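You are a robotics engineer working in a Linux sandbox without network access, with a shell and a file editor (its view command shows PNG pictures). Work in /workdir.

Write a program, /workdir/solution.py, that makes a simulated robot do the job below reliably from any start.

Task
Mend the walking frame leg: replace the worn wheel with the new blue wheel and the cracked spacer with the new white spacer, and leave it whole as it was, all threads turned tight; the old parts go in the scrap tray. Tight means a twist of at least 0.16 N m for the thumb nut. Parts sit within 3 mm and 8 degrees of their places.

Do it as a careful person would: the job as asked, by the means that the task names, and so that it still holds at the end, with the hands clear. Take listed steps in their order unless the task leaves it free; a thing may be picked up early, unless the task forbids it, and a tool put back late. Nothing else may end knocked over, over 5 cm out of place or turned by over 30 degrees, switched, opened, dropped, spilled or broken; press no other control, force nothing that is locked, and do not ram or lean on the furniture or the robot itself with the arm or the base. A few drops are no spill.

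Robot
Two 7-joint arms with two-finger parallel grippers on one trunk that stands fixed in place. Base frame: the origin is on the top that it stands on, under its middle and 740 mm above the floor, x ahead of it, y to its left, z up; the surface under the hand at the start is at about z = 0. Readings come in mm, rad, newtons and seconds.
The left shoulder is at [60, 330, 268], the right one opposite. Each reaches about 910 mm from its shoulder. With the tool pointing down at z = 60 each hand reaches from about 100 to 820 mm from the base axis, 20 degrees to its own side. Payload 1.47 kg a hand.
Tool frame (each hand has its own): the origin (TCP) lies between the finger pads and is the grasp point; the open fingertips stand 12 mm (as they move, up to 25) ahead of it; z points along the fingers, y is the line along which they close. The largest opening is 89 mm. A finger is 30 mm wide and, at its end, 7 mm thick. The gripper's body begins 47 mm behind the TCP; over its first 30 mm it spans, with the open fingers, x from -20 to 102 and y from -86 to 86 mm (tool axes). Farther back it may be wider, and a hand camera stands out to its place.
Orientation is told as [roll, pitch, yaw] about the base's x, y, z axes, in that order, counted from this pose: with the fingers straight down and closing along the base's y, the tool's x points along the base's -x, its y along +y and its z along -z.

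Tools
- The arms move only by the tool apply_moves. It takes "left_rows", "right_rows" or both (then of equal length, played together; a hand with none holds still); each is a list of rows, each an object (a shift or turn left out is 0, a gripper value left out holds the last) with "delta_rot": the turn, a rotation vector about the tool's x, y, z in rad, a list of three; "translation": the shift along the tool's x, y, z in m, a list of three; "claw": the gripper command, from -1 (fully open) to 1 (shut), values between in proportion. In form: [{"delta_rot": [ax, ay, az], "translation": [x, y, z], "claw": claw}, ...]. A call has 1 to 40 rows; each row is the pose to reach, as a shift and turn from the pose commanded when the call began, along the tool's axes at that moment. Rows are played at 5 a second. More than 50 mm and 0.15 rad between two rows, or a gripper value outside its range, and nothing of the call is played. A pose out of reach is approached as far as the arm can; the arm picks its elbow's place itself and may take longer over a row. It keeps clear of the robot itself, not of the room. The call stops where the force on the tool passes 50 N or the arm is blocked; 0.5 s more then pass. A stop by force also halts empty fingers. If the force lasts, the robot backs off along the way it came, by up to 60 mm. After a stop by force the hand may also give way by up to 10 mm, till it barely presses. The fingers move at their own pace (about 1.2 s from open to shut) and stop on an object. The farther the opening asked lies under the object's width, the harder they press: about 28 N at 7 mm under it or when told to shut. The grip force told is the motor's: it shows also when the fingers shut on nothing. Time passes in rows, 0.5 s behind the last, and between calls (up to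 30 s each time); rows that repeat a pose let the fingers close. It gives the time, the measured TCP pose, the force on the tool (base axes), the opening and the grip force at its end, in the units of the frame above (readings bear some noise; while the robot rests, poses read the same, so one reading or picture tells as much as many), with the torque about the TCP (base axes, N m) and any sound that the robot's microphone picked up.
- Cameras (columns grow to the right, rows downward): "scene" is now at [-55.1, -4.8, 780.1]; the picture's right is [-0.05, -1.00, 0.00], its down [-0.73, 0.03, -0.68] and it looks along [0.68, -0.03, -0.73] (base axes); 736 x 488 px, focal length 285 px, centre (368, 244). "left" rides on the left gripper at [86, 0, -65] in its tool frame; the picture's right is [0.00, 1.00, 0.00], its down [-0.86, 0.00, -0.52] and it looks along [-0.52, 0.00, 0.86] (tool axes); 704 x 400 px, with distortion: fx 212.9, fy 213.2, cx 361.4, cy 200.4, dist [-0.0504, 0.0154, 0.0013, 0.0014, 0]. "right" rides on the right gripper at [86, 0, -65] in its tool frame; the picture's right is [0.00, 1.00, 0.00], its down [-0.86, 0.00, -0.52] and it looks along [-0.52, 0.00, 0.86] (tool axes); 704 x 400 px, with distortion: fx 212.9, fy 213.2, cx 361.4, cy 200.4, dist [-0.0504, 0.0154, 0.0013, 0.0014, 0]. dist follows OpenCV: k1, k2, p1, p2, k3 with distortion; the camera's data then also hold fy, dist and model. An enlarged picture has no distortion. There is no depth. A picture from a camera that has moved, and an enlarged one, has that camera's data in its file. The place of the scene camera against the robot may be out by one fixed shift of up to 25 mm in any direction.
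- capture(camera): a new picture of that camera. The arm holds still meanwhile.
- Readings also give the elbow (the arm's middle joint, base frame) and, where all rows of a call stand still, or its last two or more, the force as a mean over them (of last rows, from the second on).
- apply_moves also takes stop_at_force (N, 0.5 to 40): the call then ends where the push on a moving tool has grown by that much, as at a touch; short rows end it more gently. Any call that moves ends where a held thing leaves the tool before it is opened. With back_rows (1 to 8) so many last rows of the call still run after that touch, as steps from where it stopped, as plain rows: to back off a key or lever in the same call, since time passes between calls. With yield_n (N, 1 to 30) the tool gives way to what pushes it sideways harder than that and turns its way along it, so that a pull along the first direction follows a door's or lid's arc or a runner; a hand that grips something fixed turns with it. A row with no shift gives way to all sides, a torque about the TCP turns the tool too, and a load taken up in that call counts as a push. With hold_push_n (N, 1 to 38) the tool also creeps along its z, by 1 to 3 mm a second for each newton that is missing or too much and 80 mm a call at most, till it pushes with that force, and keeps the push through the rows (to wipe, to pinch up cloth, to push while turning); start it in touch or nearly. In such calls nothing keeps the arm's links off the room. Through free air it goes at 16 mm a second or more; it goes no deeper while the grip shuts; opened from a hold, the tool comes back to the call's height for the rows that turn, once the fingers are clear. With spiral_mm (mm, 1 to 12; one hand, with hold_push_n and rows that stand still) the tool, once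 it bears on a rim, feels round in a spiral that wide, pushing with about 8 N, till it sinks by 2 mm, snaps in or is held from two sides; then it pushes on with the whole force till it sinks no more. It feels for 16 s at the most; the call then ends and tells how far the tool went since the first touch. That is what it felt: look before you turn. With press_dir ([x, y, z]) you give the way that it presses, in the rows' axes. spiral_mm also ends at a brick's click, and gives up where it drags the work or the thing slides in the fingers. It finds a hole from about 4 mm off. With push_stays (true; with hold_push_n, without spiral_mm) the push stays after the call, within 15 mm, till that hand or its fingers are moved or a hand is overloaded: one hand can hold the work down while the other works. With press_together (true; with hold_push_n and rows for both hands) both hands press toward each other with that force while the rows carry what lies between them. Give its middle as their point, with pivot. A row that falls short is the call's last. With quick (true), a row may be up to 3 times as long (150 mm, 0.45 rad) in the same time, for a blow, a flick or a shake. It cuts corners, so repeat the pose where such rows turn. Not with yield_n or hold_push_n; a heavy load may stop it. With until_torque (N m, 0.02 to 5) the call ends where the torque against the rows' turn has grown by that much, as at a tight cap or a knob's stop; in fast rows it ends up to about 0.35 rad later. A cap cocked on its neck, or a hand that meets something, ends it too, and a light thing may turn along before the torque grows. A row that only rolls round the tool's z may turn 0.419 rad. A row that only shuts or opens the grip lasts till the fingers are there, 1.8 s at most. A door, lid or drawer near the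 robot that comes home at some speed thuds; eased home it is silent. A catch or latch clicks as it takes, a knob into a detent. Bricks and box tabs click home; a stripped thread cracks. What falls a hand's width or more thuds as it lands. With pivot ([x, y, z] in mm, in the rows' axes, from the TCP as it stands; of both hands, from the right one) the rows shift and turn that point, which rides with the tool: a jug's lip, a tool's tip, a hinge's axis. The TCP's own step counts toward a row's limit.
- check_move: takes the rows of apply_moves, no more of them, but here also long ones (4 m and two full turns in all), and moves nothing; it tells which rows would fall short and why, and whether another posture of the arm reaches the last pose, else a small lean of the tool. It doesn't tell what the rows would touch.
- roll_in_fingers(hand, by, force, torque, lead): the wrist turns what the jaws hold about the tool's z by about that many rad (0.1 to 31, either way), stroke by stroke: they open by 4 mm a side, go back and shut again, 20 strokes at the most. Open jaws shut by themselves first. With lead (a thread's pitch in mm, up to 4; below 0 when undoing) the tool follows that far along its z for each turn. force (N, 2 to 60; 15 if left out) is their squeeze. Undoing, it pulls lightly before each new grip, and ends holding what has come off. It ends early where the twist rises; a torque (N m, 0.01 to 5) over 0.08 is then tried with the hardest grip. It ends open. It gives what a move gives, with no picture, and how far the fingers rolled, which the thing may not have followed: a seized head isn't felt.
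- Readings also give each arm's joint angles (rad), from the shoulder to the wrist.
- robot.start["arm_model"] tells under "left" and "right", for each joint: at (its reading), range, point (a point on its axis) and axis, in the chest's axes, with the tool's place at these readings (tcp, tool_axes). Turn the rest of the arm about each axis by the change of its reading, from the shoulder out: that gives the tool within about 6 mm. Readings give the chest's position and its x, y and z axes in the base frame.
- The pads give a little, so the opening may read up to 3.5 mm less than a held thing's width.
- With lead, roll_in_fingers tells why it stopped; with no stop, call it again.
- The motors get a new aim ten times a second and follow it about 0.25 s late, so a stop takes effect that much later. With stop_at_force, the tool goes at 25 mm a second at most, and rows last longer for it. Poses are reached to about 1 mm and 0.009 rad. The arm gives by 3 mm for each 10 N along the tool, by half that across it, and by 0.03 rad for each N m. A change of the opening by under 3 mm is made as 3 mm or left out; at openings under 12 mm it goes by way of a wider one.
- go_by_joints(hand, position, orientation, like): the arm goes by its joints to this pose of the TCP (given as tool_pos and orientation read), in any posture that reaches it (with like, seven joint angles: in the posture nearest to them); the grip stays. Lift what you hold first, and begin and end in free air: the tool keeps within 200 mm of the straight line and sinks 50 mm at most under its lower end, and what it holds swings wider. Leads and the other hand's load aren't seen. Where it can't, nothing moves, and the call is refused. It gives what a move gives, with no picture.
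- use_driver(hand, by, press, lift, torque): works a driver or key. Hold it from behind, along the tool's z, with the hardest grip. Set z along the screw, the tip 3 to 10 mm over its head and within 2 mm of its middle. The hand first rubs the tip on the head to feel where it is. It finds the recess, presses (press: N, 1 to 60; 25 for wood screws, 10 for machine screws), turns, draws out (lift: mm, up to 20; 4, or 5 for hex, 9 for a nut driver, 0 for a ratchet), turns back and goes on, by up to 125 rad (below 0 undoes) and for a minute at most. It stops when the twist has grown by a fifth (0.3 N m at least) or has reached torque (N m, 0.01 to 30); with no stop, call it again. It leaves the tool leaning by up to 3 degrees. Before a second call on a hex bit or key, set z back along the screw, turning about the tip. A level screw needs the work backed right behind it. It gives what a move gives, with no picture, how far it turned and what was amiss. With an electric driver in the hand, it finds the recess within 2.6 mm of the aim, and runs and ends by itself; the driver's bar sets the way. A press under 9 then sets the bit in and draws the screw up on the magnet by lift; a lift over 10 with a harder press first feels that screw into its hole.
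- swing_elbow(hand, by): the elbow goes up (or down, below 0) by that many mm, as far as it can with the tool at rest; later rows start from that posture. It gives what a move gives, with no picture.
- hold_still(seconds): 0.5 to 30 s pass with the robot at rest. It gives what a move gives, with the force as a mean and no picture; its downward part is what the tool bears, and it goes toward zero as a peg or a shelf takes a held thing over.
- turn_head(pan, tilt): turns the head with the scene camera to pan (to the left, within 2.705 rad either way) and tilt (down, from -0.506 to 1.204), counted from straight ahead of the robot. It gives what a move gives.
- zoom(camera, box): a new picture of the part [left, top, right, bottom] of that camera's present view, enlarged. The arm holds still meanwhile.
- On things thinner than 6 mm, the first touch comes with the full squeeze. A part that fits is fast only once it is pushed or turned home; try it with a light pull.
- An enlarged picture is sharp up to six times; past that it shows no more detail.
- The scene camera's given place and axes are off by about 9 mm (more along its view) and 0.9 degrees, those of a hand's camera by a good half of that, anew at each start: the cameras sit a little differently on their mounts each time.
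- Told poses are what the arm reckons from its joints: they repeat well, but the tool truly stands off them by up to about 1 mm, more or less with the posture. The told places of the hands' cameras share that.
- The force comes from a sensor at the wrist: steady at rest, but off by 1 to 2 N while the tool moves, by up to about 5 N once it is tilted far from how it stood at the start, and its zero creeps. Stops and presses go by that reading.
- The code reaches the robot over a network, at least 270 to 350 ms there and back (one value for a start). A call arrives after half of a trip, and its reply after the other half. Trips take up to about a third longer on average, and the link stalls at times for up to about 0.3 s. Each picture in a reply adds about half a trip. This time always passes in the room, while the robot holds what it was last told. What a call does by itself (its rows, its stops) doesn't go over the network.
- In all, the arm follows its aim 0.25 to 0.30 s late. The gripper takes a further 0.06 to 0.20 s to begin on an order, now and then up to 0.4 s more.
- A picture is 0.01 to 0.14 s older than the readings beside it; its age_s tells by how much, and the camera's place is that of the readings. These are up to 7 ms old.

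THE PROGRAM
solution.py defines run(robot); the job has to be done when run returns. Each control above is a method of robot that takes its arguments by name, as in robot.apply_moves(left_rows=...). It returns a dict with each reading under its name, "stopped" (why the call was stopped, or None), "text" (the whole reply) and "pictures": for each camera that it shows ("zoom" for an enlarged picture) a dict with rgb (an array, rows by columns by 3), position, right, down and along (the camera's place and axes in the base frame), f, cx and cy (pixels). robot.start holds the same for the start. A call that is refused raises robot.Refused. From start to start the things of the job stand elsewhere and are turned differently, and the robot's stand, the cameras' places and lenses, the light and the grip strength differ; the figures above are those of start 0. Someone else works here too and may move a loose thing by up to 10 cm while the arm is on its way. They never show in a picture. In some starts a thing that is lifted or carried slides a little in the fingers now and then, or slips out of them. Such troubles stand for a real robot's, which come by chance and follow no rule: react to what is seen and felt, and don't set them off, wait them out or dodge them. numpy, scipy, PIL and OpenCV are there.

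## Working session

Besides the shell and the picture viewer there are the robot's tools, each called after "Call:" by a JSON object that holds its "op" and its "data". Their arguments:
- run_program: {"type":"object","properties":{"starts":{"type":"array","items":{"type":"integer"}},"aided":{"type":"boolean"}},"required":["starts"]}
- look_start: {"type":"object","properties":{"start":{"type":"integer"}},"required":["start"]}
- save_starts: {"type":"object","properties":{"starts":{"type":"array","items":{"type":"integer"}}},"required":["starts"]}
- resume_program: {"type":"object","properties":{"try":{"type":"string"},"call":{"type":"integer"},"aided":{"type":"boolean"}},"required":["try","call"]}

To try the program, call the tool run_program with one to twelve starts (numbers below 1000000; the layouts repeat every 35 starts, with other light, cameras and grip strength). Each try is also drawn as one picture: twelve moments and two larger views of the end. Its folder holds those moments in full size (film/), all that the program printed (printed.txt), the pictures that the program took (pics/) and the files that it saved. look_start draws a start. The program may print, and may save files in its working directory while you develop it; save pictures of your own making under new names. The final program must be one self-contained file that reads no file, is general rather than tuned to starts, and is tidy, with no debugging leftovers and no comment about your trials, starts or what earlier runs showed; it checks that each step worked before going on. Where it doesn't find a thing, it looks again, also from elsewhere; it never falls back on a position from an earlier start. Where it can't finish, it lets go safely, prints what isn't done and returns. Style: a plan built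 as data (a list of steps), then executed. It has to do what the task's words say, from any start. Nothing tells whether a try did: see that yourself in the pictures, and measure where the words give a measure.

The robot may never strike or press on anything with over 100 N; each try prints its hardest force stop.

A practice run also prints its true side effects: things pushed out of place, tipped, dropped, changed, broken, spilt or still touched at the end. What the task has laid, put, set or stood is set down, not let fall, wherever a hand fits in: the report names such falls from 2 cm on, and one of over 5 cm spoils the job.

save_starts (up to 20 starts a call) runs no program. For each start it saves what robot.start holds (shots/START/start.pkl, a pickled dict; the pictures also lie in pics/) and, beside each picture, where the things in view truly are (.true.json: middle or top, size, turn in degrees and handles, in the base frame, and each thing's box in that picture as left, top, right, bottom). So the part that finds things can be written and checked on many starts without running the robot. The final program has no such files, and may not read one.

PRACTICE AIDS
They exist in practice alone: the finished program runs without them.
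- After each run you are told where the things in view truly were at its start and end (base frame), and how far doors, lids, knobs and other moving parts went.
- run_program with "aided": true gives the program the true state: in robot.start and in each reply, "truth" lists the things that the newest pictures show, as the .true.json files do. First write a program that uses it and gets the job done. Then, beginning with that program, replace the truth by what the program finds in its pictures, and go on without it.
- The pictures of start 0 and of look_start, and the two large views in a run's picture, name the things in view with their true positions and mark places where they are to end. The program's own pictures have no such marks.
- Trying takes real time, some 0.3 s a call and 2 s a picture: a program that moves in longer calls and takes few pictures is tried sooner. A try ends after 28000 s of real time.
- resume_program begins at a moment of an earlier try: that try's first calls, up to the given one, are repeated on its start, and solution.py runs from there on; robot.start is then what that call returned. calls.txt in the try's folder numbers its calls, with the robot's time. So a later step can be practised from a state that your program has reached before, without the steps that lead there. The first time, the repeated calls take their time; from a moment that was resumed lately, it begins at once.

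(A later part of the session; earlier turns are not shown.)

```bash
cd /workdir && cat src/f_job.py
```

```text
# ---------------------------------------------------------------- the job

TRIES = 8
PATIENCE = 3                # fruitless tries at one place before the part is looked for elsewhere
NUT_TWIST = 0.25            # N m, with a margin over what counts as tight
# Places to look from: the turn of the hand from straight outward, and its height over the thing.
CALIBRATION_LOOKS = ((0, 148), (1.3, 148), (1.3, 63), (0, 63), (-1.3, 63), (-1.3, 148))
CLOSE_LOOKS = ((0, 75), (1.3, 75), (-1.3, 75), (0, 190), (2.2, 190), (-2.2, 190))
HIGH_LOOKS = ((1.5, 260), (-1.5, 260))
BENCH_MIDDLE = np.array([500.0, 0.0, 0.0])
TRAY_STAYS_OUT = 25.0       # a tray that was covered goes back all but this far, for the wheel's hub to fit


class Job:
    def __init__(self, robot):
        self.robot = robot
        self.world = World()
        self.head = Camera(robot, "scene")
        self.arms = {side: Arm(robot, side) for side in REACH}
        self.active = None          # the arm that is out over the bench
        self.failed_grips = []      # poses in which the fingers did not get their part
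        self.tray_home = None       # where the tray stood and the way out from there, if it had to be drawn out

    # ---- getting about

    def call_out(self, side, toward):
        """Makes this arm the one that works, with the other one parked."""
        arm = self.arms[side]
        if self.active is not arm:
            self.park()
            self.active = arm
            arm.unfold(arm.high_over(toward))
        if not arm.calibrated:
            self.calibrate(arm)
        return arm

    def arm_for(self, point):
        """The working arm, or else the one that is nearer to the point."""
        nearer = min(REACH, key=lambda side: np.linalg.norm(point - REACH[side].shoulder))
        return self.call_out(self.active.side if self.active else nearer, point)

    def park(self):
        if arm := self.active:
            self.go_high(arm)
            arm.unfold(arm.parking)
            self.active = None

    def go_high(self, arm):
        """Gets the hand above all things, from where the arm can go on by its joints."""
        try:
            self.go(arm, arm.high_over(arm.position))
        except Trouble:
            self.check_hold(arm)
            arm.rise(330)
            if arm.position[2] < 280:
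                raise

    def travel(self, arm, goal, opening=None):
        if arm.elbow_astray:
            self.go_high(arm)
            arm.unfold(arm.high_over(arm.position))
        self.go(arm, goal, opening)

    def go(self, arm, goal, opening=None):
        gap = max(arm.gap, opening or 0)
        way = arm.reach.route(arm.pose, goal, self.world.solids(), gap, arm.load)
        stopped = arm.follow(way[1:], opening=opening)
        self.check_hold(arm)
        if stopped or np.linalg.norm(arm.position - goal[:3]) > 5:
            raise Trouble("the arm did not get through")

    @staticmethod
    def check_hold(arm):
        if arm.lost_hold:
            raise Trouble(f"the {arm.hold.part.name} slipped out of the fingers")

    # ---- looking

    def look_round(self):
        """Finds the leg, the leaflet and the tray; the hand camera's sight of the cap corrects the scene camera."""
        self.park()
        for arm in self.arms.values():
            arm.rise(PARKING[2] + 20, step=ROW_STEP)
            arm.unfold(arm.parking)
        self.robot.turn_head(pan=0.0, tilt=0.95)
        self.head.view_data, self.head.mount = self.robot.capture(camera="scene")["pictures"]["scene"], np.zeros(6)
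        scene = self.head.picture(BENCH_MIDDLE, 440)
        survey, cap = Survey(scene), self.world.parts["end cap"]
        self.world.set_axle(self.look_for_leg() if (axle := survey.axle()) is None else axle)
        survey.tell(self.world)
        ray = unit(cap.middle - scene.eye)
        self.arm_for(cap.base)
        shift = cap.middle - scene.eye
        self.head.mount[:3] = (shift - ray * (shift @ ray)) @ scene.axes
        Survey(Picture(scene.data, self.head.mount)).tell(self.world)

    def look_for_leg(self):
        """Looks for the axle with each hand's camera, from high over the bench."""
        for arm in self.arms.values():
            arm.unfold(arm.high_over(BENCH_MIDDLE) + [0, 0, 30, 2.3 * arm.reach.sign, 0])
            axle = Survey(arm.picture(BENCH_MIDDLE, 440)).axle()
            arm.unfold(arm.parking)
            if axle is not None:
                return axle
        raise Trouble("the leg is not in sight")

    def calibrate(self, arm):
        """Finds the hand camera's error from pictures of a standing part, and with it that part's place."""
        world = self.world
        known = [part for part in world.parts.values() if part.base is not None and part.upright]
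        stack = sorted((part for part in known if part.place == "axle"), key=lambda part: part.base[2])
        marks = [(part, arm.viewpoints(part.middle, CALIBRATION_LOOKS, world.solids()))
                 for part in stack[-1:] + [part for part in known if part.place in ("bench", "tray")]]
        for part, poses in sorted(marks, key=lambda mark: -len(mark[1]))[:3]:
            sightings = []
            for pose in poses:
                self.travel(arm, pose, WIDEST)
                reach = 20 if sightings else 70
                picture = arm.picture(part.middle, part.kind.radius + reach + 15)
                for _, base, _ in candidates(picture, part.kind, part.base, reach, [1])[:1]:
                    score, measured = sized_up(picture, part.kind, base, UP)
                    if score > FAIR_FIT:
                        part.base = base
                        sightings.append((picture, measured))
            if len(sightings) >= 4:
                mount, part.base, misfit = solve_mount(sightings, part)
                if misfit < 15:
                    arm.mount, arm.calibrated = mount, True
                    if part.fast:
                        world.set_axle(part.base)
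                    return
        raise Trouble(f"the {arm.side} camera could not be calibrated")

    def outlooks(self, near):
        """Brings a camera to one place after another that overlooks the point, and yields it."""
        for turn in (2.1, -2.1):
            arm = self.arm_for(near)
            self.travel(arm, arm.high_over(near) + [0, 0, -30, turn, 0], WIDEST)
            yield arm
        for point, look in zip((near, self.world.axle), HIGH_LOOKS):
            arm = self.arm_for(near)
            for pose in arm.viewpoints(point + [50, 0, 0], [look], self.world.solids()):
                self.travel(arm, pose, WIDEST)
                yield arm
        self.park()
        yield self.head

    def look_at_tray(self):
        middle = self.world.tray[0]
        corners = middle + box_corners((-150, 150), (-150, 150), TRAY_WALL)
        for camera in self.outlooks(middle):
            if camera.view.shows(corners).all():
                if tray := find_tray(camera.picture(middle, 260)):
                    self.world.tray = tray
                    return
        raise Trouble("the scrap tray is not in sight")

    def note(self, part, base, axis):
        """Takes down where a loose part was seen."""
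        part.base, part.axis = base, axis
        part.place = "perch" if part.lowest[2] > 9 else "tray" if self.world.in_tray(part.middle) else "bench"

    def sightings(self, part):
        """Looks from one place after another, and yields (score, base, axis) of where the part may be."""
        world, doubtful, told = self.world, [], []
        near = world.axle if part.lost_at is None else part.lost_at

        def best_untold():
            fresh = [fit for fit in doubtful if all(np.linalg.norm(fit[1] - base) > 20 for base in told)]
            return max(fresh, default=(0, None, None), key=lambda fit: fit[0])

        def tell(least, most):
            for _ in range(most):
                if (fit := best_untold())[0] > least:
                    told.append(fit[1])
                    yield fit
        for camera in self.outlooks(near):
            if part.lost_at is not None and world.seat_is_free(part) and self.seen_on_axle(camera, part, FAINT_FIT):
                return
            for point, reach in world.patches(part):
                if best_untold()[0] < CLEAR_FIT and camera.view.faces(point):
                    picture = camera.picture(point + UP * part.kind.height / 2, 1.3 * reach + 0.6 * part.kind.radius)
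                    for score, base, axis in find_part(picture, world, part, point, reach):
                        most = 1 if part.tries_near(base) < PATIENCE else FAINT_FIT + 0.01
                        doubtful.append((min(score, most), base, axis))
            yield from tell(FAIR_FIT, 2)
        yield from tell(FAINT_FIT, 4)

    def search(self, part):
        """Looks for the part until a close look bears a sighting out."""
        first_time, near = part.lost_at is None, part.lost_at
        for score, base, axis in self.sightings(part):
            self.note(part, base, axis)
            if first_time and score > CLEAR_FIT:
                return
            for side in sorted(REACH, key=self.side_costs().get):
                if self.arms[side].viewpoints(part.middle, CLOSE_LOOKS, self.world.solids()):
                    if self.look_closely(self.call_out(side, part.base), part, from_here=False):
                        return
                    break
            part.lose(near)

    def seen_on_axle(self, camera, part, least):
        middle = self.world.axle + UP * (part.kind.seat + AXLE_TOP + part.kind.height) / 2
        if not camera.view.faces(middle):
            return False
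        picture = camera.picture(middle, max(middle[2] - part.kind.seat, part.kind.radius) + 20)
        score, base = find_on_axle(picture, part.kind, self.world.axle)
        if score > least:
            part.place, part.base, part.axis = "axle", at_height(self.world.axle, base[2]), UP.copy()
        return score > least

    def watch(self, arm, part):
        """Finds the loose part exactly, looking on while it moves; tells whether it was seen."""
        for _ in range(5):
            before = part.middle
            floor = part.lowest[2] if part.place == "perch" else self.world.floor_under(before)
            for reach in (20, 80):
                picture = arm.picture(before, part.kind.radius + reach + 15)
                fits = find_part(picture, self.world, part, at_height(before, floor), reach)
                if fits and (fit := closer_fit(picture, self.world, part, *fits[0]))[0] > FAIR_FIT:
                    break
            else:
                return False
            self.note(part, *fit[1:])
            if np.linalg.norm(part.middle - before) < 3:
                break
        return True

    def look_closely(self, arm, part, from_here=True):
        """Watches the part, if need be from other sides; it counts as lost if it is not seen."""
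        if from_here and self.watch(arm, part):
            return True
        for pose in arm.viewpoints(part.middle, CLOSE_LOOKS, self.world.solids())[:3]:
            self.travel(arm, pose, WIDEST)
            if self.watch(arm, part):
                return True
        part.lose(part.middle)
        return False

    # ---- taking

    def take(self, arm, part, pose, open_by):
        """Takes the part up; tells whether it did, and not that the part was no longer as planned."""
        planned, axis, lift = part.middle, part.axis, lift_from(self.world, part, part.base)
        opening = part.width_along(tool_axes(pose)[:, 1]) + open_by
        self.travel(arm, raised(pose, lift), opening)
        if part.place != "axle":
            over = arm.position
            if (not self.look_closely(arm, part) or np.linalg.norm(part.middle - planned) > 12
                    or abs(part.axis @ axis) < 0.985):
                return False
            pose = pose + [*(part.middle - planned), 0, 0]
            if np.linalg.norm(arm.position - over) > 1:
                self.travel(arm, raised(pose, lift), opening)
        self.failed_grips.append(pose)
        self.grip(arm, part, pose, lift)
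        self.failed_grips.pop()
        if part.fast:
            {"end cap": self.pull_off, "thumb nut": self.screw_off}[part.name](arm)
            part.fast = False
        if arm.rise(pose[2] + lift, step=5) and not arm.lost_hold:
            part.lose(part.middle)
            raise Trouble(f"the {part.name} does not come free")
        part.place, part.lost_at, part.tried_at = "hand", None, []
        self.check_hold(arm)
        return True

    @staticmethod
    def grip(arm, part, pose, lift):
        """Sinks from lift above the pose and shuts the fingers on the part."""
        kind = part.kind
        clear = raised(pose, min(2 * kind.under_middle(part.axis[2]) - kind.grip_from + 5, lift))
        if (arm.follow([raised(pose, lift), clear], step=8, stop_at_force=5)
                or arm.follow([pose], step=3, stop_at_force=5)):
            raise Trouble(f"the fingers met something over the {part.name}")
        arm.settle(pose)
        arm.open_to(0)
        if not -4 < arm.gap - part.width_along(arm.axes[:, 1]) < 2:
            if part.place == "axle":
                part.lose(part.base)
            raise Trouble(f"the fingers missed the {part.name}")
        middle, axis = (part.middle - arm.position) @ arm.axes * [1, 0, 1], part.axis @ arm.axes
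        axis = unit(axis * ([0, 1, 0] if abs(axis[1]) > 0.7 else [1, 0, 1]))
        arm.hold = Hold(part, middle - axis * kind.height / 2, axis, arm.gap)

    @staticmethod
    def pull_off(arm):
        start = arm.position[2]
        if not arm.strain(1, 42, lambda: arm.heard("pop") or arm.position[2] > start + 7):
            raise Trouble("the end cap does not come off")

    @staticmethod
    def screw_off(arm):
        for _ in range(6):
            stopped = arm.do("roll_in_fingers", hand=arm.side, by=-20, lead=-THREAD_PITCH, force=30)
            if stopped and "come off" in stopped:
                return
        raise Trouble("the thumb nut does not come off")

    # ---- leaving

    def let_go(self, arm, place):
        part, middle = arm.hold.part, arm.held_middle
        height = min(arm.held_base[2], AXLE_TOP - 4) if place == "axle" else self.world.floor_under(middle)
        part.place, part.axis = place, UP.copy()
        part.base = at_height(self.world.axle if place == "axle" else middle, height)
        arm.hold = None
        arm.open_to(part.kind.width + OPEN_BY)
        arm.rise(arm.position[2] + lift_from(self.world, part, part.base))

    def set_down(self, arm, put, spot, place):
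        part = arm.hold.part
        axes = tool_axes(put)
        middle = axes @ (arm.hold.offset + arm.hold.axis * part.kind.height / 2)
        above = spot + UP * (part.kind.under_middle((axes @ arm.hold.axis)[2]) + HOVER)
        self.travel(arm, np.array([*(above - middle), *put[3:]]))
        touched = arm.feel_down(HOVER - 12, 3, step=5) or arm.feel_down(22, 3)
        self.check_hold(arm)
        if not touched or arm.held_lowest > spot[2] + 14:
            raise Trouble(f"the {part.name} found no footing")
        self.let_go(arm, place)
        self.look_closely(arm, part)

    def thread_on(self, arm, put):
        hold = arm.hold
        part = hold.part

        def over_axle(z):
            return pose_for(at_height(self.world.axle, z), hold.offset, put[3], put[4])
        self.travel(arm, over_axle(AXLE_TOP + 22))
        score, offset = find_held(arm.picture(arm.held_middle, 40), arm)
        if score > FAINT_FIT:
            hold.offset = offset
        arm.settle(over_axle(AXLE_TOP + 7))
        rest = part.kind.seat + (0 if part.name == "end cap" else part.kind.rise)
        arm.feel_down(AXLE_TOP + 7 - max(rest - 2, AXLE_TOP - 14), 4, step=1.2)
        if arm.held_base[2] > AXLE_TOP - 5:
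            arm.press_down(8, spiral_mm=4)
        for force in (6, 6, 8, 10, 12, 12, 12):
            if arm.held_base[2] > rest + 5:
                arm.feel_down(arm.held_base[2] - rest + 4, force, step=3)
            self.check_hold(arm)
        if arm.held_base[2] > rest + 5:
            raise Trouble(f"the {part.name} does not go down the axle")
        arm.press_down(6)
        if part.name == "end cap":
            part.fast = arm.strain(-1, 38, lambda: arm.heard("snap"))
        self.check_hold(arm)
        self.let_go(arm, "axle")
        self.check_seat(arm, part, part.kind.seat + part.kind.rise + 5)

    def check_seat(self, arm, part, highest):
        """Looks at the part on the axle, if need be from other sides."""
        above = arm.pose
        for turn in (0, 0.6, -0.6):
            view = pose_for(self.world.axle + UP * (AXLE_TOP + 22), grip_offset(part.kind, 0), above[3] + turn, 0)
            if turn and min(arm.reach.margins(view[None], self.world.solids(), WIDEST))[0] > 0:
                self.travel(arm, view, WIDEST)
            if self.seen_on_axle(arm, part, FAINT_FIT):
                if part.base[2] > highest:
                    raise Trouble(f"the {part.name} does not sit right down")
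                return
        part.lose(self.world.axle)
        raise Trouble(f"the {part.name} is not on the axle")

    # ---- the steps of the plan

    def side_costs(self):
        return {side: 0 if self.arms[side] is self.active else 40 for side in REACH}

    def find(self, name):
        part = self.world.parts[name]
        if part.base is None:
            self.search(part)
        if part.base is None:
            raise OutOfHand(f"the {name} is nowhere to be seen")

    def bring(self, name, place):
        """Carries the part to the place, by way of the bench where it needs another hand or grip."""
        world, part = self.world, self.world.parts[name]
        for _ in range(8):
            if part.base is not None and part.tries_near(part.middle) % (PATIENCE + 1) == PATIENCE:
                part.lose(part.middle)
            self.find(name)
            if world.settled(part, place):
                return
            if part.place != "axle":
                part.tried_at.append(part.middle)
            if place == "tray":
                self.look_at_tray()
            move = choose_transfer(world, part, place, self.side_costs()) if part.upright else None
            if part.place != "axle" and (move is None or likeness(move.take, self.failed_grips) > 1):
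                move = choose_rescue(world, part, place, self.side_costs(), self.failed_grips) or move
            if move is None:
                raise OutOfHand(f"no hand can bring the {name} to the {place}")
            arm = self.call_out(move.side, part.base)
            if not self.take(arm, part, move.take, move.open_by):
                print(f"  the {name} is not as it was")
            elif move.place == "axle":
                self.thread_on(arm, move.put)
            else:
                self.set_down(arm, move.put, move.spot, move.place)
        raise Trouble(f"the {name} does not get to the {place}")

    def put_away(self, place, *names):
        """Brings the parts to the place; one that has strayed out of sight or reach may wait till later."""
        for name in names:
            try:
                self.bring(name, place)
            except OutOfHand as trouble:
                if self.world.parts[name].place == "axle":
                    raise
                print(f"  {trouble} for now")

    def slide_tray(self, out_by):
        """Brings the tray so far out of its own place, with the shut fingers against its outer end wall."""
        home, out = self.tray_home
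        for _ in range(4):
            self.look_at_tray()
            middle = self.world.tray[0]
            by = out_by - (middle - home) @ out
            if abs(by) < 15:
                return
            start = middle + out * (TRAY_HALF[0] - 32 * np.sign(by)) + UP * (TRAY_FLOOR + 7)
            shift = out * (by + 20 * np.sign(by))
            if not (shove := choose_shove(self.world, start, shift, self.side_costs())):
                raise Trouble("no hand can slide the scrap tray")
            arm, pose = self.call_out(shove[0], start), shove[1]
            self.travel(arm, raised(pose, HOVER), 0)
            if not arm.follow([pose], step=4, stop_at_force=5):
                arm.follow([pose + [*shift, 0, 0], pose + [*(shift - 8 * unit(shift)), 0, 0]], step=5, stop_at_force=12)
            arm.rise(pose[2] + HOVER)
            self.world.tray = middle + out * by, self.world.tray[1]
        raise Trouble("the scrap tray does not slide")

    def uncover_tray(self):
        """Draws the tray out if the leaflet lies over it."""
        if self.tray_home or np.any(tray_way_out(self.world)):
            self.look_at_tray()
            if np.any(shift := tray_way_out(self.world)):
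                self.tray_home = self.tray_home or (self.world.tray[0], unit(shift))
                self.slide_tray((self.world.tray[0] + shift - self.tray_home[0]) @ self.tray_home[1])

    def return_tray(self):
        if self.tray_home:
            self.slide_tray(TRAY_STAYS_OUT)

    def hand_over_axle(self, part, opening):
        """Brings a hand over the part on the axle; gives the arm, its pose at the part, and the height above it."""
        options = {side: found[0] + cost for side, cost in self.side_costs().items()
                   if (found := station(self.world, side, part, "axle", part.base, 0.0))}
        if not options:
            raise Trouble(f"no hand reaches the {part.name}")
        arm = self.call_out(min(options, key=options.get), part.base)
        pose = station(self.world, arm.side, part, "axle", part.base, 0.0, arm.pose[3])[1]
        lift = lift_from(self.world, part, part.base)
        self.travel(arm, raised(pose, lift), opening)
        return arm, pose, lift

    def tighten_nut(self):
        nut = self.world.parts["thumb nut"]
        self.bring(nut.name, "axle")
        arm, pose, lift = self.hand_over_axle(nut, nut.kind.width + OPEN_BY)
        self.grip(arm, nut, pose, lift)
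        arm.press_down(6)
        arm.hold, nut.fast, stopped = None, True, None
        for _ in range(5):
            stopped = stopped or arm.do("roll_in_fingers", hand=arm.side, by=31, lead=THREAD_PITCH, force=30,
                                        torque=NUT_TWIST)
        arm.open_to(nut.kind.width + OPEN_BY)
        arm.rise(pose[2] + lift)
        self.check_seat(arm, nut, nut.kind.seat + 3)
        if "rose to the torque" not in (stopped or ""):
            raise Trouble("the thumb nut is not tight")

    def press_cap(self):
        """Presses on the cap's top with the shut fingers unless it has snapped home already."""
        cap = self.world.parts["end cap"]
        self.bring(cap.name, "axle")
        if not cap.fast:
            arm, pose, lift = self.hand_over_axle(cap, 0)
            arm.feel_down(lift, 4)
            cap.fast = arm.strain(-1, 38, lambda: arm.heard("snap"))
            arm.rise(pose[2] + lift)
            arm.open_to(cap.kind.width + OPEN_BY)
            self.check_seat(arm, cap, cap.kind.seat + 1.5)

    def recover(self):
        """Gets the working hand empty and into free air."""
        arm = self.active
        if arm is None:
            return
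        if arm.hold and arm.hold.part.place == "hand" and not arm.lost_hold:
            self.rise_clear(arm)
            self.put_aside(arm)
        if arm.hold and arm.hold.part.place == "hand":
            arm.hold.part.lose(arm.position)
        opening = arm.hold.part.kind.width + OPEN_BY if arm.hold else arm.gap
        arm.hold = None
        arm.open_to(max(opening, 40))
        self.rise_clear(arm)

    def rise_clear(self, arm):
        at_axle = np.linalg.norm((arm.position - self.world.axle)[:2]) < 50
        arm.rise(AXLE_TOP + 55 if at_axle else min(arm.position[2] + 30, 110), step=5)

    def put_aside(self, arm):
        """Sets down what the hand holds: on a free spot if there is a way to one, else right where it is."""
        part = arm.hold.part
        try:
            self.check_hold(arm)
            if put := best_put(self.world, arm.side, part, "bench", arm.pose[4], arm.pose[3]):
                self.set_down(arm, put[1], put[2], "bench")
        except (Trouble, self.robot.Refused) as trouble:
            print(f"  {trouble}")
        if arm.hold and not arm.lost_hold:
            arm.feel_down(arm.held_lowest + 10, 3, step=4)


PLAN = [
    ("look over the bench", Job.look_round, ()),
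    ("find the blue wheel", Job.find, ("blue wheel",)),
    ("find the white spacer", Job.find, ("white spacer",)),
    ("see that the scrap tray is free", Job.uncover_tray, ()),
    ("pull off the end cap", Job.put_away, ("bench", "end cap")),
    ("unscrew the thumb nut", Job.put_away, ("bench", "thumb nut")),
    ("lift off the steel collar", Job.put_away, ("bench", "steel collar")),
    ("lift off the worn wheel", Job.put_away, ("tray", "worn wheel")),
    ("lift off the cracked spacer", Job.put_away, ("tray", "cracked spacer")),
    ("gather what has strayed", Job.put_away, ("bench", "steel collar", "thumb nut", "end cap")),
    ("fit the white spacer", Job.bring, ("white spacer", "axle")),
    ("fit the blue wheel", Job.bring, ("blue wheel", "axle")),
    ("refit the steel collar", Job.bring, ("steel collar", "axle")),
    ("screw the thumb nut on tight", Job.tighten_nut, ()),
    ("press the end cap on", Job.press_cap, ()),
    ("leave the worn wheel in the scrap tray", Job.bring, ("worn wheel", "tray")),
    ("leave the cracked spacer in the scrap tray", Job.bring, ("cracked spacer", "tray")),
    ("leave the scrap tray in its place", Job.return_tray, ()),
    ("take the hands clear", Job.park, ()),
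]


def attempt(job, action, arguments=()):
    """Tells whether the action went through, and prints why if not."""
    try:
        action(job, *arguments)
        return True
    except (Trouble, job.robot.Refused) as trouble:
        print(f"  {trouble}")
        return False


def run(robot):
    job = Job(robot)
    for number, (words, action, arguments) in enumerate(PLAN):
        for _ in range(TRIES):
            if attempt(job, action, arguments):
                print("done:", words)
                break
            attempt(job, Job.recover)
        else:
            attempt(job, Job.park)
            print("not done:", "; ".join(step[0] for step in PLAN[number:]))
            return
```

```bash
cd /workdir && cat src/a_geometry.py
```

```text
"""Mend the walking frame leg: swap its worn wheel and cracked spacer for new ones.

Lengths are in mm, angles in rad and forces in N, all in the robot's base frame.
A hand's pose is (x, y, z, heading, tilt): the place of the TCP, the direction in which
the hand's camera stands out, and the hand's lean toward that side.  The pads stay
upright in every such pose, so each of them can take an upright round part.
"""
import itertools
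from dataclasses import dataclass, field, replace

import cv2
import numpy as np
from scipy.optimize import least_squares, minimize
from scipy.spatial.transform import Rotation

UP = np.array([0.0, 0.0, 1.0])


class Trouble(Exception):
    """Something did not work out; the step may be tried again."""


class OutOfHand(Trouble):
    """A part can't be found, or can't be reached where it is."""


def unit(v):
    return v / np.maximum(np.linalg.norm(v, axis=-1, keepdims=True), 1e-9)


def dot(a, b):
    return np.sum(a * b, axis=-1)


def level(angle):
    """The level unit vector that points along this angle."""
    return np.stack([np.cos(angle), np.sin(angle), np.zeros_like(angle, dtype=float)], axis=-1)


def square_to(direction):
    """Three unit vectors at right angles, as rows; the last one points in this direction."""
    one = unit(np.cross(direction, [0.006, 0.008, 1]))
    return np.array([one, np.cross(unit(direction), one), unit(direction)])


def wrapped(angle):
    return (angle + np.pi) % (2 * np.pi) - np.pi


def at_height(point, z):
    return np.array([point[0], point[1], z], float)


# ---------------------------------------------------------------- the things of the job

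@dataclass(frozen=True)
class Kind:
    """A round part; heights count from its underside."""
    colour: str
    outline: tuple      # (radius, height) corners of its side, from the bottom up
    seat: float         # height of its underside when it sits on the axle
    rise: float         # how far above that it stays until it is screwed or pressed home
    grip_from: float    # how far down its side the fingertips may go
    axle_tilts: tuple   # leans of the hand with which it can come off or go on the axle
    rests: tuple = (1, 0)       # upward share of its axis in each way that it can rest on a level
    bore: tuple = (4.3, 4.3)    # radius of the hole's mouth below and on top

    @property
    def height(self):
        return self.outline[-1][1]

    @property
    def radius(self):
        return max(r for r, _ in self.outline)

    @property
    def width(self):
        """Its width where the fingers take it."""
        return 2 * max(r for r, z in self.outline if z > self.grip_from + 5)

    @property
    def is_wheel(self):
        return self.radius > self.width

    def under_middle(self, upness):
        """How far it reaches below its middle when its axis has this upward share."""
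        return max(upness * (self.height / 2 - z) + np.sqrt(max(1 - upness ** 2, 0)) * r
                   for r, z in ((self.width / 2, 0), *self.outline))


WHEEL_OUTLINE = ((62.5, 7), (62.5, 19), (52, 24), (47, 24), (15, 19), (15, 38))
SPACER_OUTLINE = ((12, 0), (12, 16))
WHEEL_RESTS = (1, 0.96, 0.86, -1)
SPOKES_TOP, RIM_TOP, RIM_INSIDE = 19.0, 24.5, 47.0
WHEEL_STUB = 6.5            # how far the hub stands out on a wheel's flat side
ANY_TILT = (0.0, -0.26, 0.26, -0.52, 0.52, -0.78)
PAST_THE_AXLE = (0.52,)     # an upright hand would meet the axle's tip with its palm
KINDS = {
    "end cap": Kind("red", ((9, 0), (9, 13.5), (4.9, 18)), 135, 7, 1.5, (0.0,), (1, 0, -0.7, -1), (4.3, 0)),
    "thumb nut": Kind("black", ((15.8, 0), (15.8, 16)), 115.5, 8, 1.5, (0.0,)),
    "steel collar": Kind("steel", ((12, 0), (12, 9)), 106, 0, 1.5, (0.0,)),
    "worn wheel": Kind("grey", WHEEL_OUTLINE, 68, 0, 21, ANY_TILT, WHEEL_RESTS),
    "blue wheel": Kind("blue", WHEEL_OUTLINE, 68, 0, 21, ANY_TILT, WHEEL_RESTS),
    "cracked spacer": Kind("yellow", SPACER_OUTLINE, 52, 0, 1.5, PAST_THE_AXLE),
    "white spacer": Kind("white", SPACER_OUTLINE, 52, 0, 1.5, PAST_THE_AXLE),
}
NEW_PARTS, FASTENERS = ("blue wheel", "white spacer"), ("end cap", "thumb nut")
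AXLE_TOP, AXLE_RADIUS = 145.0, 4.0
THREAD_PITCH = 1.25
TRAY_HALF, TRAY_WALL, TRAY_FLOOR = (115.0, 80.0), 26.0, 4.0
# The leaflet is a wedge: half its width, and the (depth, height) corners of its side.
LEAFLET_HALF, LEAFLET_SIDE = 210.0, ((96.5, 0.0), (-56.5, 265.0), (-96.5, 0.0))
LEAFLET_PITCHES = (0.0, -1.62, 2.09)      # its turn about its width on each side that it can rest on
# The blocks of the leg: from and to (counted from the axle), half width, height.
LEG_BLOCKS = {"plate": (-37, 197, 47, 13), "clamps": (72, 168, 37, 56), "tube": (-30, 272, 14, 49)}


@dataclass
class Part:
    name: str
    place: str                  # "axle", "bench", "tray", "hand", or "perch": on top of something else
    base: np.ndarray = None     # the middle of its underside; None while it is not found
    axis: np.ndarray = field(default_factory=UP.copy)
    fast: bool = False          # screwed or pressed home
    lost_at: np.ndarray = None  # where to begin looking for it
    tried_at: list = field(default_factory=list)    # where hands have gone for it since it was last held

    @property
    def kind(self):
        return KINDS[self.name]

    @property
    def middle(self):
        return self.base + self.axis * self.kind.height / 2

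    @property
    def lowest(self):
        """The point under its middle that is level with its lowest edge."""
        return self.middle - UP * self.kind.under_middle(self.axis[2])

    @property
    def upright(self):
        return self.axis[2] > 0.995

    @property
    def overturned(self):
        return self.axis[2] < -0.5

    def width_along(self, direction):
        return self.kind.height if abs(self.axis @ direction) > 0.7 else self.kind.width

    def tries_near(self, point):
        return sum(np.linalg.norm((point - other)[:2]) < 25 for other in self.tried_at)

    def lose(self, near):
        self.place, self.base, self.axis = "bench", None, UP.copy()
        if self.lost_at is None and near is not None:
            self.lost_at = at_height(near, 0)


# ---------------------------------------------------------------- room: distances to solids

def block(middle, angle, half, height):
    along, across = level(angle), level(angle + np.pi / 2)

    def distance(points):
        d = points - at_height(middle, 0)
        out = np.stack([abs(d @ along) - half[0], abs(d @ across) - half[1], d[..., 2] - height], axis=-1)
        return np.linalg.norm(np.maximum(out, 0), axis=-1) + np.minimum(out.max(axis=-1), 0)
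    return distance


def post(base, radius, height, axis=UP, hollow=-np.inf):
    def distance(points):
        along = (points - base) @ axis
        out = np.linalg.norm(points - base - along[..., None] * axis, axis=-1)
        side, end = np.maximum(out - radius, hollow - out), abs(along - height / 2) - height / 2
        return np.hypot(np.maximum(side, 0), np.maximum(end, 0)) + np.minimum(np.maximum(side, end), 0)
    return distance


def wedge(middle, axes):
    """The leaflet, with room to spare where it could be tipped; the axes are its depth, width and height."""
    corners = np.array(LEAFLET_SIDE)
    edges = np.roll(corners, -1, axis=0) - corners

    def distance(points):
        d = (points - middle) @ axes
        to = d[..., None, ::2] - corners
        share = np.clip(dot(to, edges) / dot(edges, edges), 0, 1)
        side = np.linalg.norm(to - share[..., None] * edges, axis=-1).min(axis=-1)
        inside = (edges[:, 0] * to[..., 1] > edges[:, 1] * to[..., 0]).all(axis=-1)
        side, end = np.where(inside, -side, side), abs(d[..., 1]) - LEAFLET_HALF
        outside = np.hypot(np.maximum(side, 0), np.maximum(end, 0))
        return outside + np.minimum(np.maximum(side, end), 0) - np.interp(points[..., 2], (20, 70), (-8, 10))
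    return distance


class World:
    """What is known of the bench."""

    def __init__(self):
        self.parts = {name: Part(name, "bench" if name in NEW_PARTS else "axle", fast=name in FASTENERS)
                      for name in KINDS}
        self.axle = None            # the axle's foot on the bench top
        self.leg_angle = None       # direction from the axle along the leg
        self.tray = None            # middle, angle of its long side
        self.leaflet = None         # middle of its foot, axes
        self.bare_spots = None      # points on the bench top, and how far it is bare all round each

    def set_axle(self, point):
        self.axle = at_height(point, 0)
        for part in self.parts.values():
            if part.place == "axle":
                part.base = at_height(point, part.kind.seat)

    def solids(self):
        """(name, distance function) of all that a hand has to keep clear of."""
        found = [("axle", post(self.axle, AXLE_RADIUS + 2, AXLE_TOP))]
        for name, (start, end, half, height) in LEG_BLOCKS.items():
            found.append((name, block(self.top_of(name)[0], self.leg_angle, ((end - start) / 2, half), height)))
        if self.leaflet is not None:
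            found.append(("leaflet", wedge(*self.leaflet)))
        if self.tray is not None:
            middle, angle = self.tray
            for turn in range(4):
                out, length = TRAY_HALF[turn % 2], TRAY_HALF[1 - turn % 2]
                side = angle + turn * np.pi / 2
                found.append(("tray", block(middle + level(side) * (out - 2), side, (3, length), TRAY_WALL)))
        for part in self.parts.values():
            if part.place != "hand" and part.base is not None:
                kind = part.kind
                name = "axle" if part.place == "axle" else part.name
                found.append((name, post(part.base, kind.width / 2, kind.height, part.axis)))
                if kind.is_wheel:
                    found.append((name, post(part.base, kind.radius, SPOKES_TOP, part.axis)))
                    found.append((name, post(part.base, kind.radius, RIM_TOP, part.axis, RIM_INSIDE)))
        return found

    def top_of(self, name):
        """(middle, half length) of the top of one of the leg's blocks."""
        start, end, _, height = LEG_BLOCKS[name]
        return self.axle + level(self.leg_angle) * (start + end) / 2 + UP * height, (end - start) / 2

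    def in_tray(self, points):
        return block(*self.tray, TRAY_HALF, np.inf)(points) < 0

    def settled(self, part, place):
        """Whether the part is at the place: on the axle, right down it; on the bench, clear of the wheel."""
        if part.place != place:
            return False
        if place == "axle":
            return part.base[2] < part.kind.seat + part.kind.rise + 5
        return place == "tray" or np.linalg.norm(part.base - self.axle) > 100

    def seat_is_free(self, part):
        return not any(other.place == "axle" and other.kind.seat >= part.kind.seat for other in self.parts.values())

    def floor_under(self, point):
        start, end, half, plate_top = LEG_BLOCKS["plate"]
        along, across = (point - self.axle) @ level(self.leg_angle + np.array([0, np.pi / 2])).T
        if start < along < end and abs(across) < half:
            return plate_top
        return TRAY_FLOOR if self.in_tray(point) else 0.0

    def perches(self, part):
        """(middle, reach) of the raised tops on which the part may have come to rest."""
        if part.kind.is_wheel:
            return [(self.top_of("clamps")[0], 75)]
        return [(wheel.base + wheel.axis * (WHEEL_STUB if wheel.overturned else SPOKES_TOP), wheel.kind.radius)
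                for wheel in self.parts.values()
                if wheel.kind.is_wheel and wheel.place != "hand" and wheel.base is not None]

    def perch_under(self, part, point):
        """The height of the raised top that bears the part if its underside is at this point, or None."""
        return next((top[2] for top, reach in self.perches(part)
                     if np.linalg.norm((point - top)[:2]) < reach and -15 < point[2] - top[2] < 11), None)

    def bears(self, part):
        """Whether there is something for the part to rest on where it is."""
        on_floor = -9 < part.lowest[2] - self.floor_under(part.middle) < (40 if part.kind.is_wheel else 9)
        return on_floor or self.perch_under(part, part.lowest) is not None

    def hides(self, part, bases, eye):
        """For each place of the part: whether another thing takes it up or stands between it and the eye."""
        middles = bases[:, None] + UP * part.kind.width / 2
        sights = middles + (eye - middles) * np.append(0, np.geomspace(0.04, 0.8, 14))[:, None]
        hubs = [] if part.kind.is_wheel else [post(at_height(top, 0), 18, top[2] + 30) for top, _ in self.perches(part)]
        return np.any([distance(sights).min(axis=1) < 0 for name, distance in self.solids()
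                       if name not in (part.name, "tray", "plate")] + [hub(bases) < 0 for hub in hubs], axis=0)

    def patches(self, part):
        """(point, reach) of level patches that cover the bench, and what the part may have fallen on."""
        near = self.axle if part.lost_at is None else part.lost_at
        grid = [self.axle + (x, y, 0) for x in (-240, 0, 240) for y in range(-480, 481, 240)]
        patches = [(point, 135) for point in (near, *sorted(grid, key=lambda point: np.linalg.norm(point - near)))]
        if part.lost_at is not None:
            patches[1:1] = [*self.perches(part), self.top_of("plate")]
        return patches


# ---------------------------------------------------------------- the arm's shape and reach

SHOULDER = np.array([60.0, 330.0, 268.0])
UPPER_ARM, FOREARM = (293.0, 52.5), (342.5, 77.5)       # length along the link, offset of the elbow
WRIST_BACK, WRIST_OFFSET = 247.0, 76.0
MAX_STRETCH, MAX_TWIST, MIN_BEND, MAX_SKEW, MAX_CROSSING = 640.0, 2.75, 0.35, 0.12, 0.95
TIP_DEPTH, PAD_HALF = 25.3, 15.0                        # fingertips ahead of the TCP when nearly shut
OPEN_BY = 22.0                                          # opening beyond a part's width


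def tool_axes(poses):
    """The tool's x, y and z axes as columns."""
    heading, tilt = poses[..., 3], poses[..., 4, None]
    out = level(heading)
    return np.stack([out * np.cos(tilt) - UP * np.sin(tilt), level(heading - np.pi / 2),
                     -out * np.sin(tilt) - UP * np.cos(tilt)], axis=-1)


def raised(poses, by):
    return poses + np.array([0, 0, by, 0, 0])


def downward(tilt):
    """Straight down, in the frame of a tool with this lean."""
    return np.array([np.sin(tilt), 0, np.cos(tilt)])


def grip_offset(kind, tilt):
    """Where the middle of an upright part's underside lies in the tool frame when it is held."""
    toward_low_corner = 7.0 * np.clip(tilt / 0.3, -1, 1)
    below = kind.grip_from + (PAD_HALF - abs(toward_low_corner)) * abs(np.sin(tilt))
    return np.array([toward_low_corner + below * np.sin(tilt), 0, TIP_DEPTH + below * np.cos(tilt)])


def pose_for(point, offset, heading, tilt):
    """The pose(s) in which the tool-frame offset lies at the point."""
    poses = np.zeros(np.shape(heading) + (5,))
    poses[..., 3], poses[..., 4] = heading, tilt
    poses[..., :3] = point - tool_axes(poses) @ offset
    return poses


def finger_balls(gap):
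    """(x, y, z, radius) of balls that cover the fingers, in the tool frame."""
    return np.array([(x, side * (gap / 2 + radius - 2), z, radius) for side in (-1, 1) for x in (-9, 0, 9)
                     for z, radius in ((19, 6), (5, 8), (-12, 10))])


def body_balls(gap):
    knuckles = [(0, side * (gap / 2 + 21), z, 20) for side in (-1, 1) for z in (-35, -60)]
    palm = [(0, y, -67, 20) for y in (-30, 0, 30)]
    shaft = [(0, 0, -115, 48), (0, 0, -160, 46), (0, 0, -205, 46), (0, 0, -WRIST_BACK, 50)]
    camera = [(86, 0, -68, 30), (60, 0, -105, 22)]
    return np.array(knuckles + palm + shaft + camera, float)


def load_balls(kind, offset, axis):
    """Balls that cover a held part whose underside and axis are given in the tool frame."""
    if not kind.is_wheel:
        return np.array([[*(offset + axis * kind.height / 2), np.hypot(kind.radius, kind.height / 2)]])
    ring = level(np.arange(16) * np.pi / 8) @ square_to(axis) * (kind.radius - 12)
    return np.insert(offset + 12 * axis + ring, 3, 13, axis=1)


class Reach:
    """What one arm can do with its elbow up."""

    def __init__(self, sign):
        self.sign = sign
        self.shoulder = SHOULDER * [1, sign, 1]

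    def outward(self, points):
        d = points[..., :2] - self.shoulder[:2]
        return np.arctan2(d[..., 1], d[..., 0])

    def crossing(self, points):
        """The angle by which the arm reaches across toward the other one."""
        return -self.sign * self.outward(points)

    def posture(self, poses):
        """Stretch, wrist twist and wrist bend, the elbow, and balls that cover the links."""
        axes = tool_axes(poses)
        x, z = axes[..., 0], axes[..., 2]
        upper, fore = np.hypot(*UPPER_ARM), np.hypot(*FOREARM)
        flange = poses[:, :3] - WRIST_BACK * z
        along = unit(flange - self.shoulder)
        for _ in range(6):
            offset = unit(along - dot(along, z)[:, None] * z)
            wrist = flange - WRIST_OFFSET * offset
            span = wrist - self.shoulder
            stretch, flat = np.linalg.norm(span, axis=-1), unit(span * [1, 1, 0])
            lean = np.arctan2(dot(span, flat), span[:, 2])

            def corner(near, far):
                return np.arccos(np.clip((near ** 2 + stretch ** 2 - far ** 2) / (2 * near * stretch), -1, 1))

            def leaning(angle):
                return flat * np.sin(angle)[:, None] + UP * np.cos(angle)[:, None]
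            along = leaning(lean + corner(fore, upper) + np.arctan2(*FOREARM[::-1]))
        elbow = self.shoulder + upper * leaning(lean - corner(upper, fore))
        upward = leaning(lean - corner(upper, fore) - np.arctan2(*UPPER_ARM[::-1]))
        roll = np.maximum(self.crossing(poses) - 0.3, 0)[:, None]      # the elbow rolls outward to clear the trunk
        left = np.cross(UP, flat) - self.sign * roll * UP
        rolled = elbow + 70 * self.sign * roll * np.cross(UP, flat) - 20 * roll * UP
        middles = ([wrist - along * back for back in (0, 70, 140, 210)]
                   + [rolled + 40 * left, rolled - 15 * left, rolled - 70 * left + 20 * along]
                   + [self.shoulder + upward * out for out in (130, 190, 250)])
        radii = np.array([62, 55, 52, 55, 55, 55, 55, 62, 60, 58])
        twist = np.arctan2(-dot(np.cross(offset, x), z), dot(offset, x))
        bend = np.arccos(np.clip(dot(along, z), -1, 1))
        return stretch, twist, bend, elbow, np.stack(middles, axis=1), radii

    def margins(self, poses, solids, gap, load=None, touching=()):
        """For each pose: how far it is from the arm's limits and from the nearest solid.

        Both are in mm and below 0 where the pose won't do.  Fingers and load may meet
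        the solids named in touching, and the rest of the hand may come closer to them.
        """
        stretch, twist, bend, _, links, link_radii = self.posture(poses)
        turn = poses[:, 3] - self.outward(poses)
        turned = np.maximum(abs(twist), abs(turn) - 0.3)
        skew = np.maximum(-poses[:, 4] - 0.45, 0) * abs(np.sin(turn))       # this makes the elbow drift
        out = np.linalg.norm(poses[:, :2] - self.shoulder[:2], axis=-1)
        limits = np.min([MAX_STRETCH - stretch, 100 * (MAX_TWIST - turned), 100 * (bend - MIN_BEND),
                         400 * (MAX_SKEW - skew), 150 * (MAX_CROSSING - self.crossing(poses)), out - 230], axis=0)
        room = np.full(len(poses), 60.0)
        good = limits > -60
        tips = finger_balls(gap) if load is None else np.vstack([finger_balls(gap), load])
        balls = np.vstack([tips, body_balls(gap)])
        points = poses[good, None, :3] + np.einsum("nij,kj->nki", tool_axes(poses[good]), balls[:, :3])
        points = np.concatenate([points, links[good]], axis=1)
        radii = np.concatenate([balls[:, 3], link_radii])
        radii[:len(tips)] += 2
        radii[len(tips):] += 5
        least = (points[:, len(tips):, 2] - radii[len(tips):]).min(axis=1) * 4
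        for name, distance in solids:
            first, worth = (len(tips), 3) if name in touching else (0, 1)
            least = np.minimum(least, worth * (distance(points[:, first:]) - radii[first:]).min(axis=1))
        room[good] = np.minimum(least, 60)
        return limits, room

    def best_heading(self, point, offset, tilt, lift, solids, gap, load=None, touching=(), near=None, only=None,
                     least_room=0):
        """(cost, pose) of the best way to bring the offset straight down to the point, or None."""
        turns = np.linspace(-2.8, 2.8, 29) if only is None else wrapped(only - self.outward(point) + np.array([0.0]))
        headings = self.outward(point) + turns
        poses = pose_for(point, offset, headings, tilt)
        column = np.concatenate([raised(poses, lift * share) for share in (0, 0.5, 1)])
        limits, room = (m.reshape(3, -1).min(axis=0) for m in self.margins(column, solids, gap, load, touching))
        cost = np.maximum(0, 45 - limits) + 1.5 * np.maximum(0, 25 - room)
        cost += 3 * abs(headings - (self.outward(point) if near is None else near))
        cost += 10 * np.maximum(0, -room)
        cost[(limits < 0) | (room < least_room)] = np.inf
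        best = np.argmin(cost)
        return (cost[best], poses[best]) if np.isfinite(cost[best]) else None

    def route(self, start, goal, solids, gap, load=None, touching=()):
        """Way points from start to goal through free air: the lowest roomy way that is found."""
        ends = self.margins(np.array([start, goal]), solids, gap, load, touching)
        low = min(start[2], goal[2])
        ways = [[start, goal]]
        for z in low + np.array([0, 30, 60, 100, 140, 180, 230, 280, 330]):
            ways.append([start, raised(start, max(0, z - start[2])), raised(goal, max(0, z - goal[2])), goal])
        chance = np.random.default_rng(0)
        inward = -np.append(level(self.outward((start + goal) / 2)), [0, 0])
        for size in np.linspace(0.3, 1.3, 250):
            middle = [start + share * (goal - start) + size * inward * chance.uniform(0, 150)
                      + size * chance.uniform([-90, -90, 0, -0.8, 0], [90, 90, 220, 0.8, 0])
                      for share in np.sort(chance.choice([0, 0, 0.5, 1, 1], 2))]
            ways.append([start, *middle, goal])
        for want, tried in ((20, ways[:10]), (10, ways), (0, ways)):
            least_limit = min(want / 2, ends[0].min() - (1 if ends[0].min() > 0 else 20))
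            least_room = min(want, ends[1].min() - 1)
            for way in tried:
                limits, room = self.margins(between(way, 12, 0.1), solids, gap, load, touching)
                if limits.min() >= least_limit and room.min() >= least_room:
                    return way
        raise Trouble("no free way for the arm")


def between(way, step, turn):
    """Poses along the way points, at most step and turn apart."""
    poses = []
    for a, b in zip(way, way[1:]):
        count = int(np.ceil(max(np.linalg.norm((b - a)[:3]) / step, np.linalg.norm((b - a)[3:]) / turn, 0.1)))
        poses.extend(a + (b - a) * (i + 1) / count for i in range(count))
    return np.array(poses)
```

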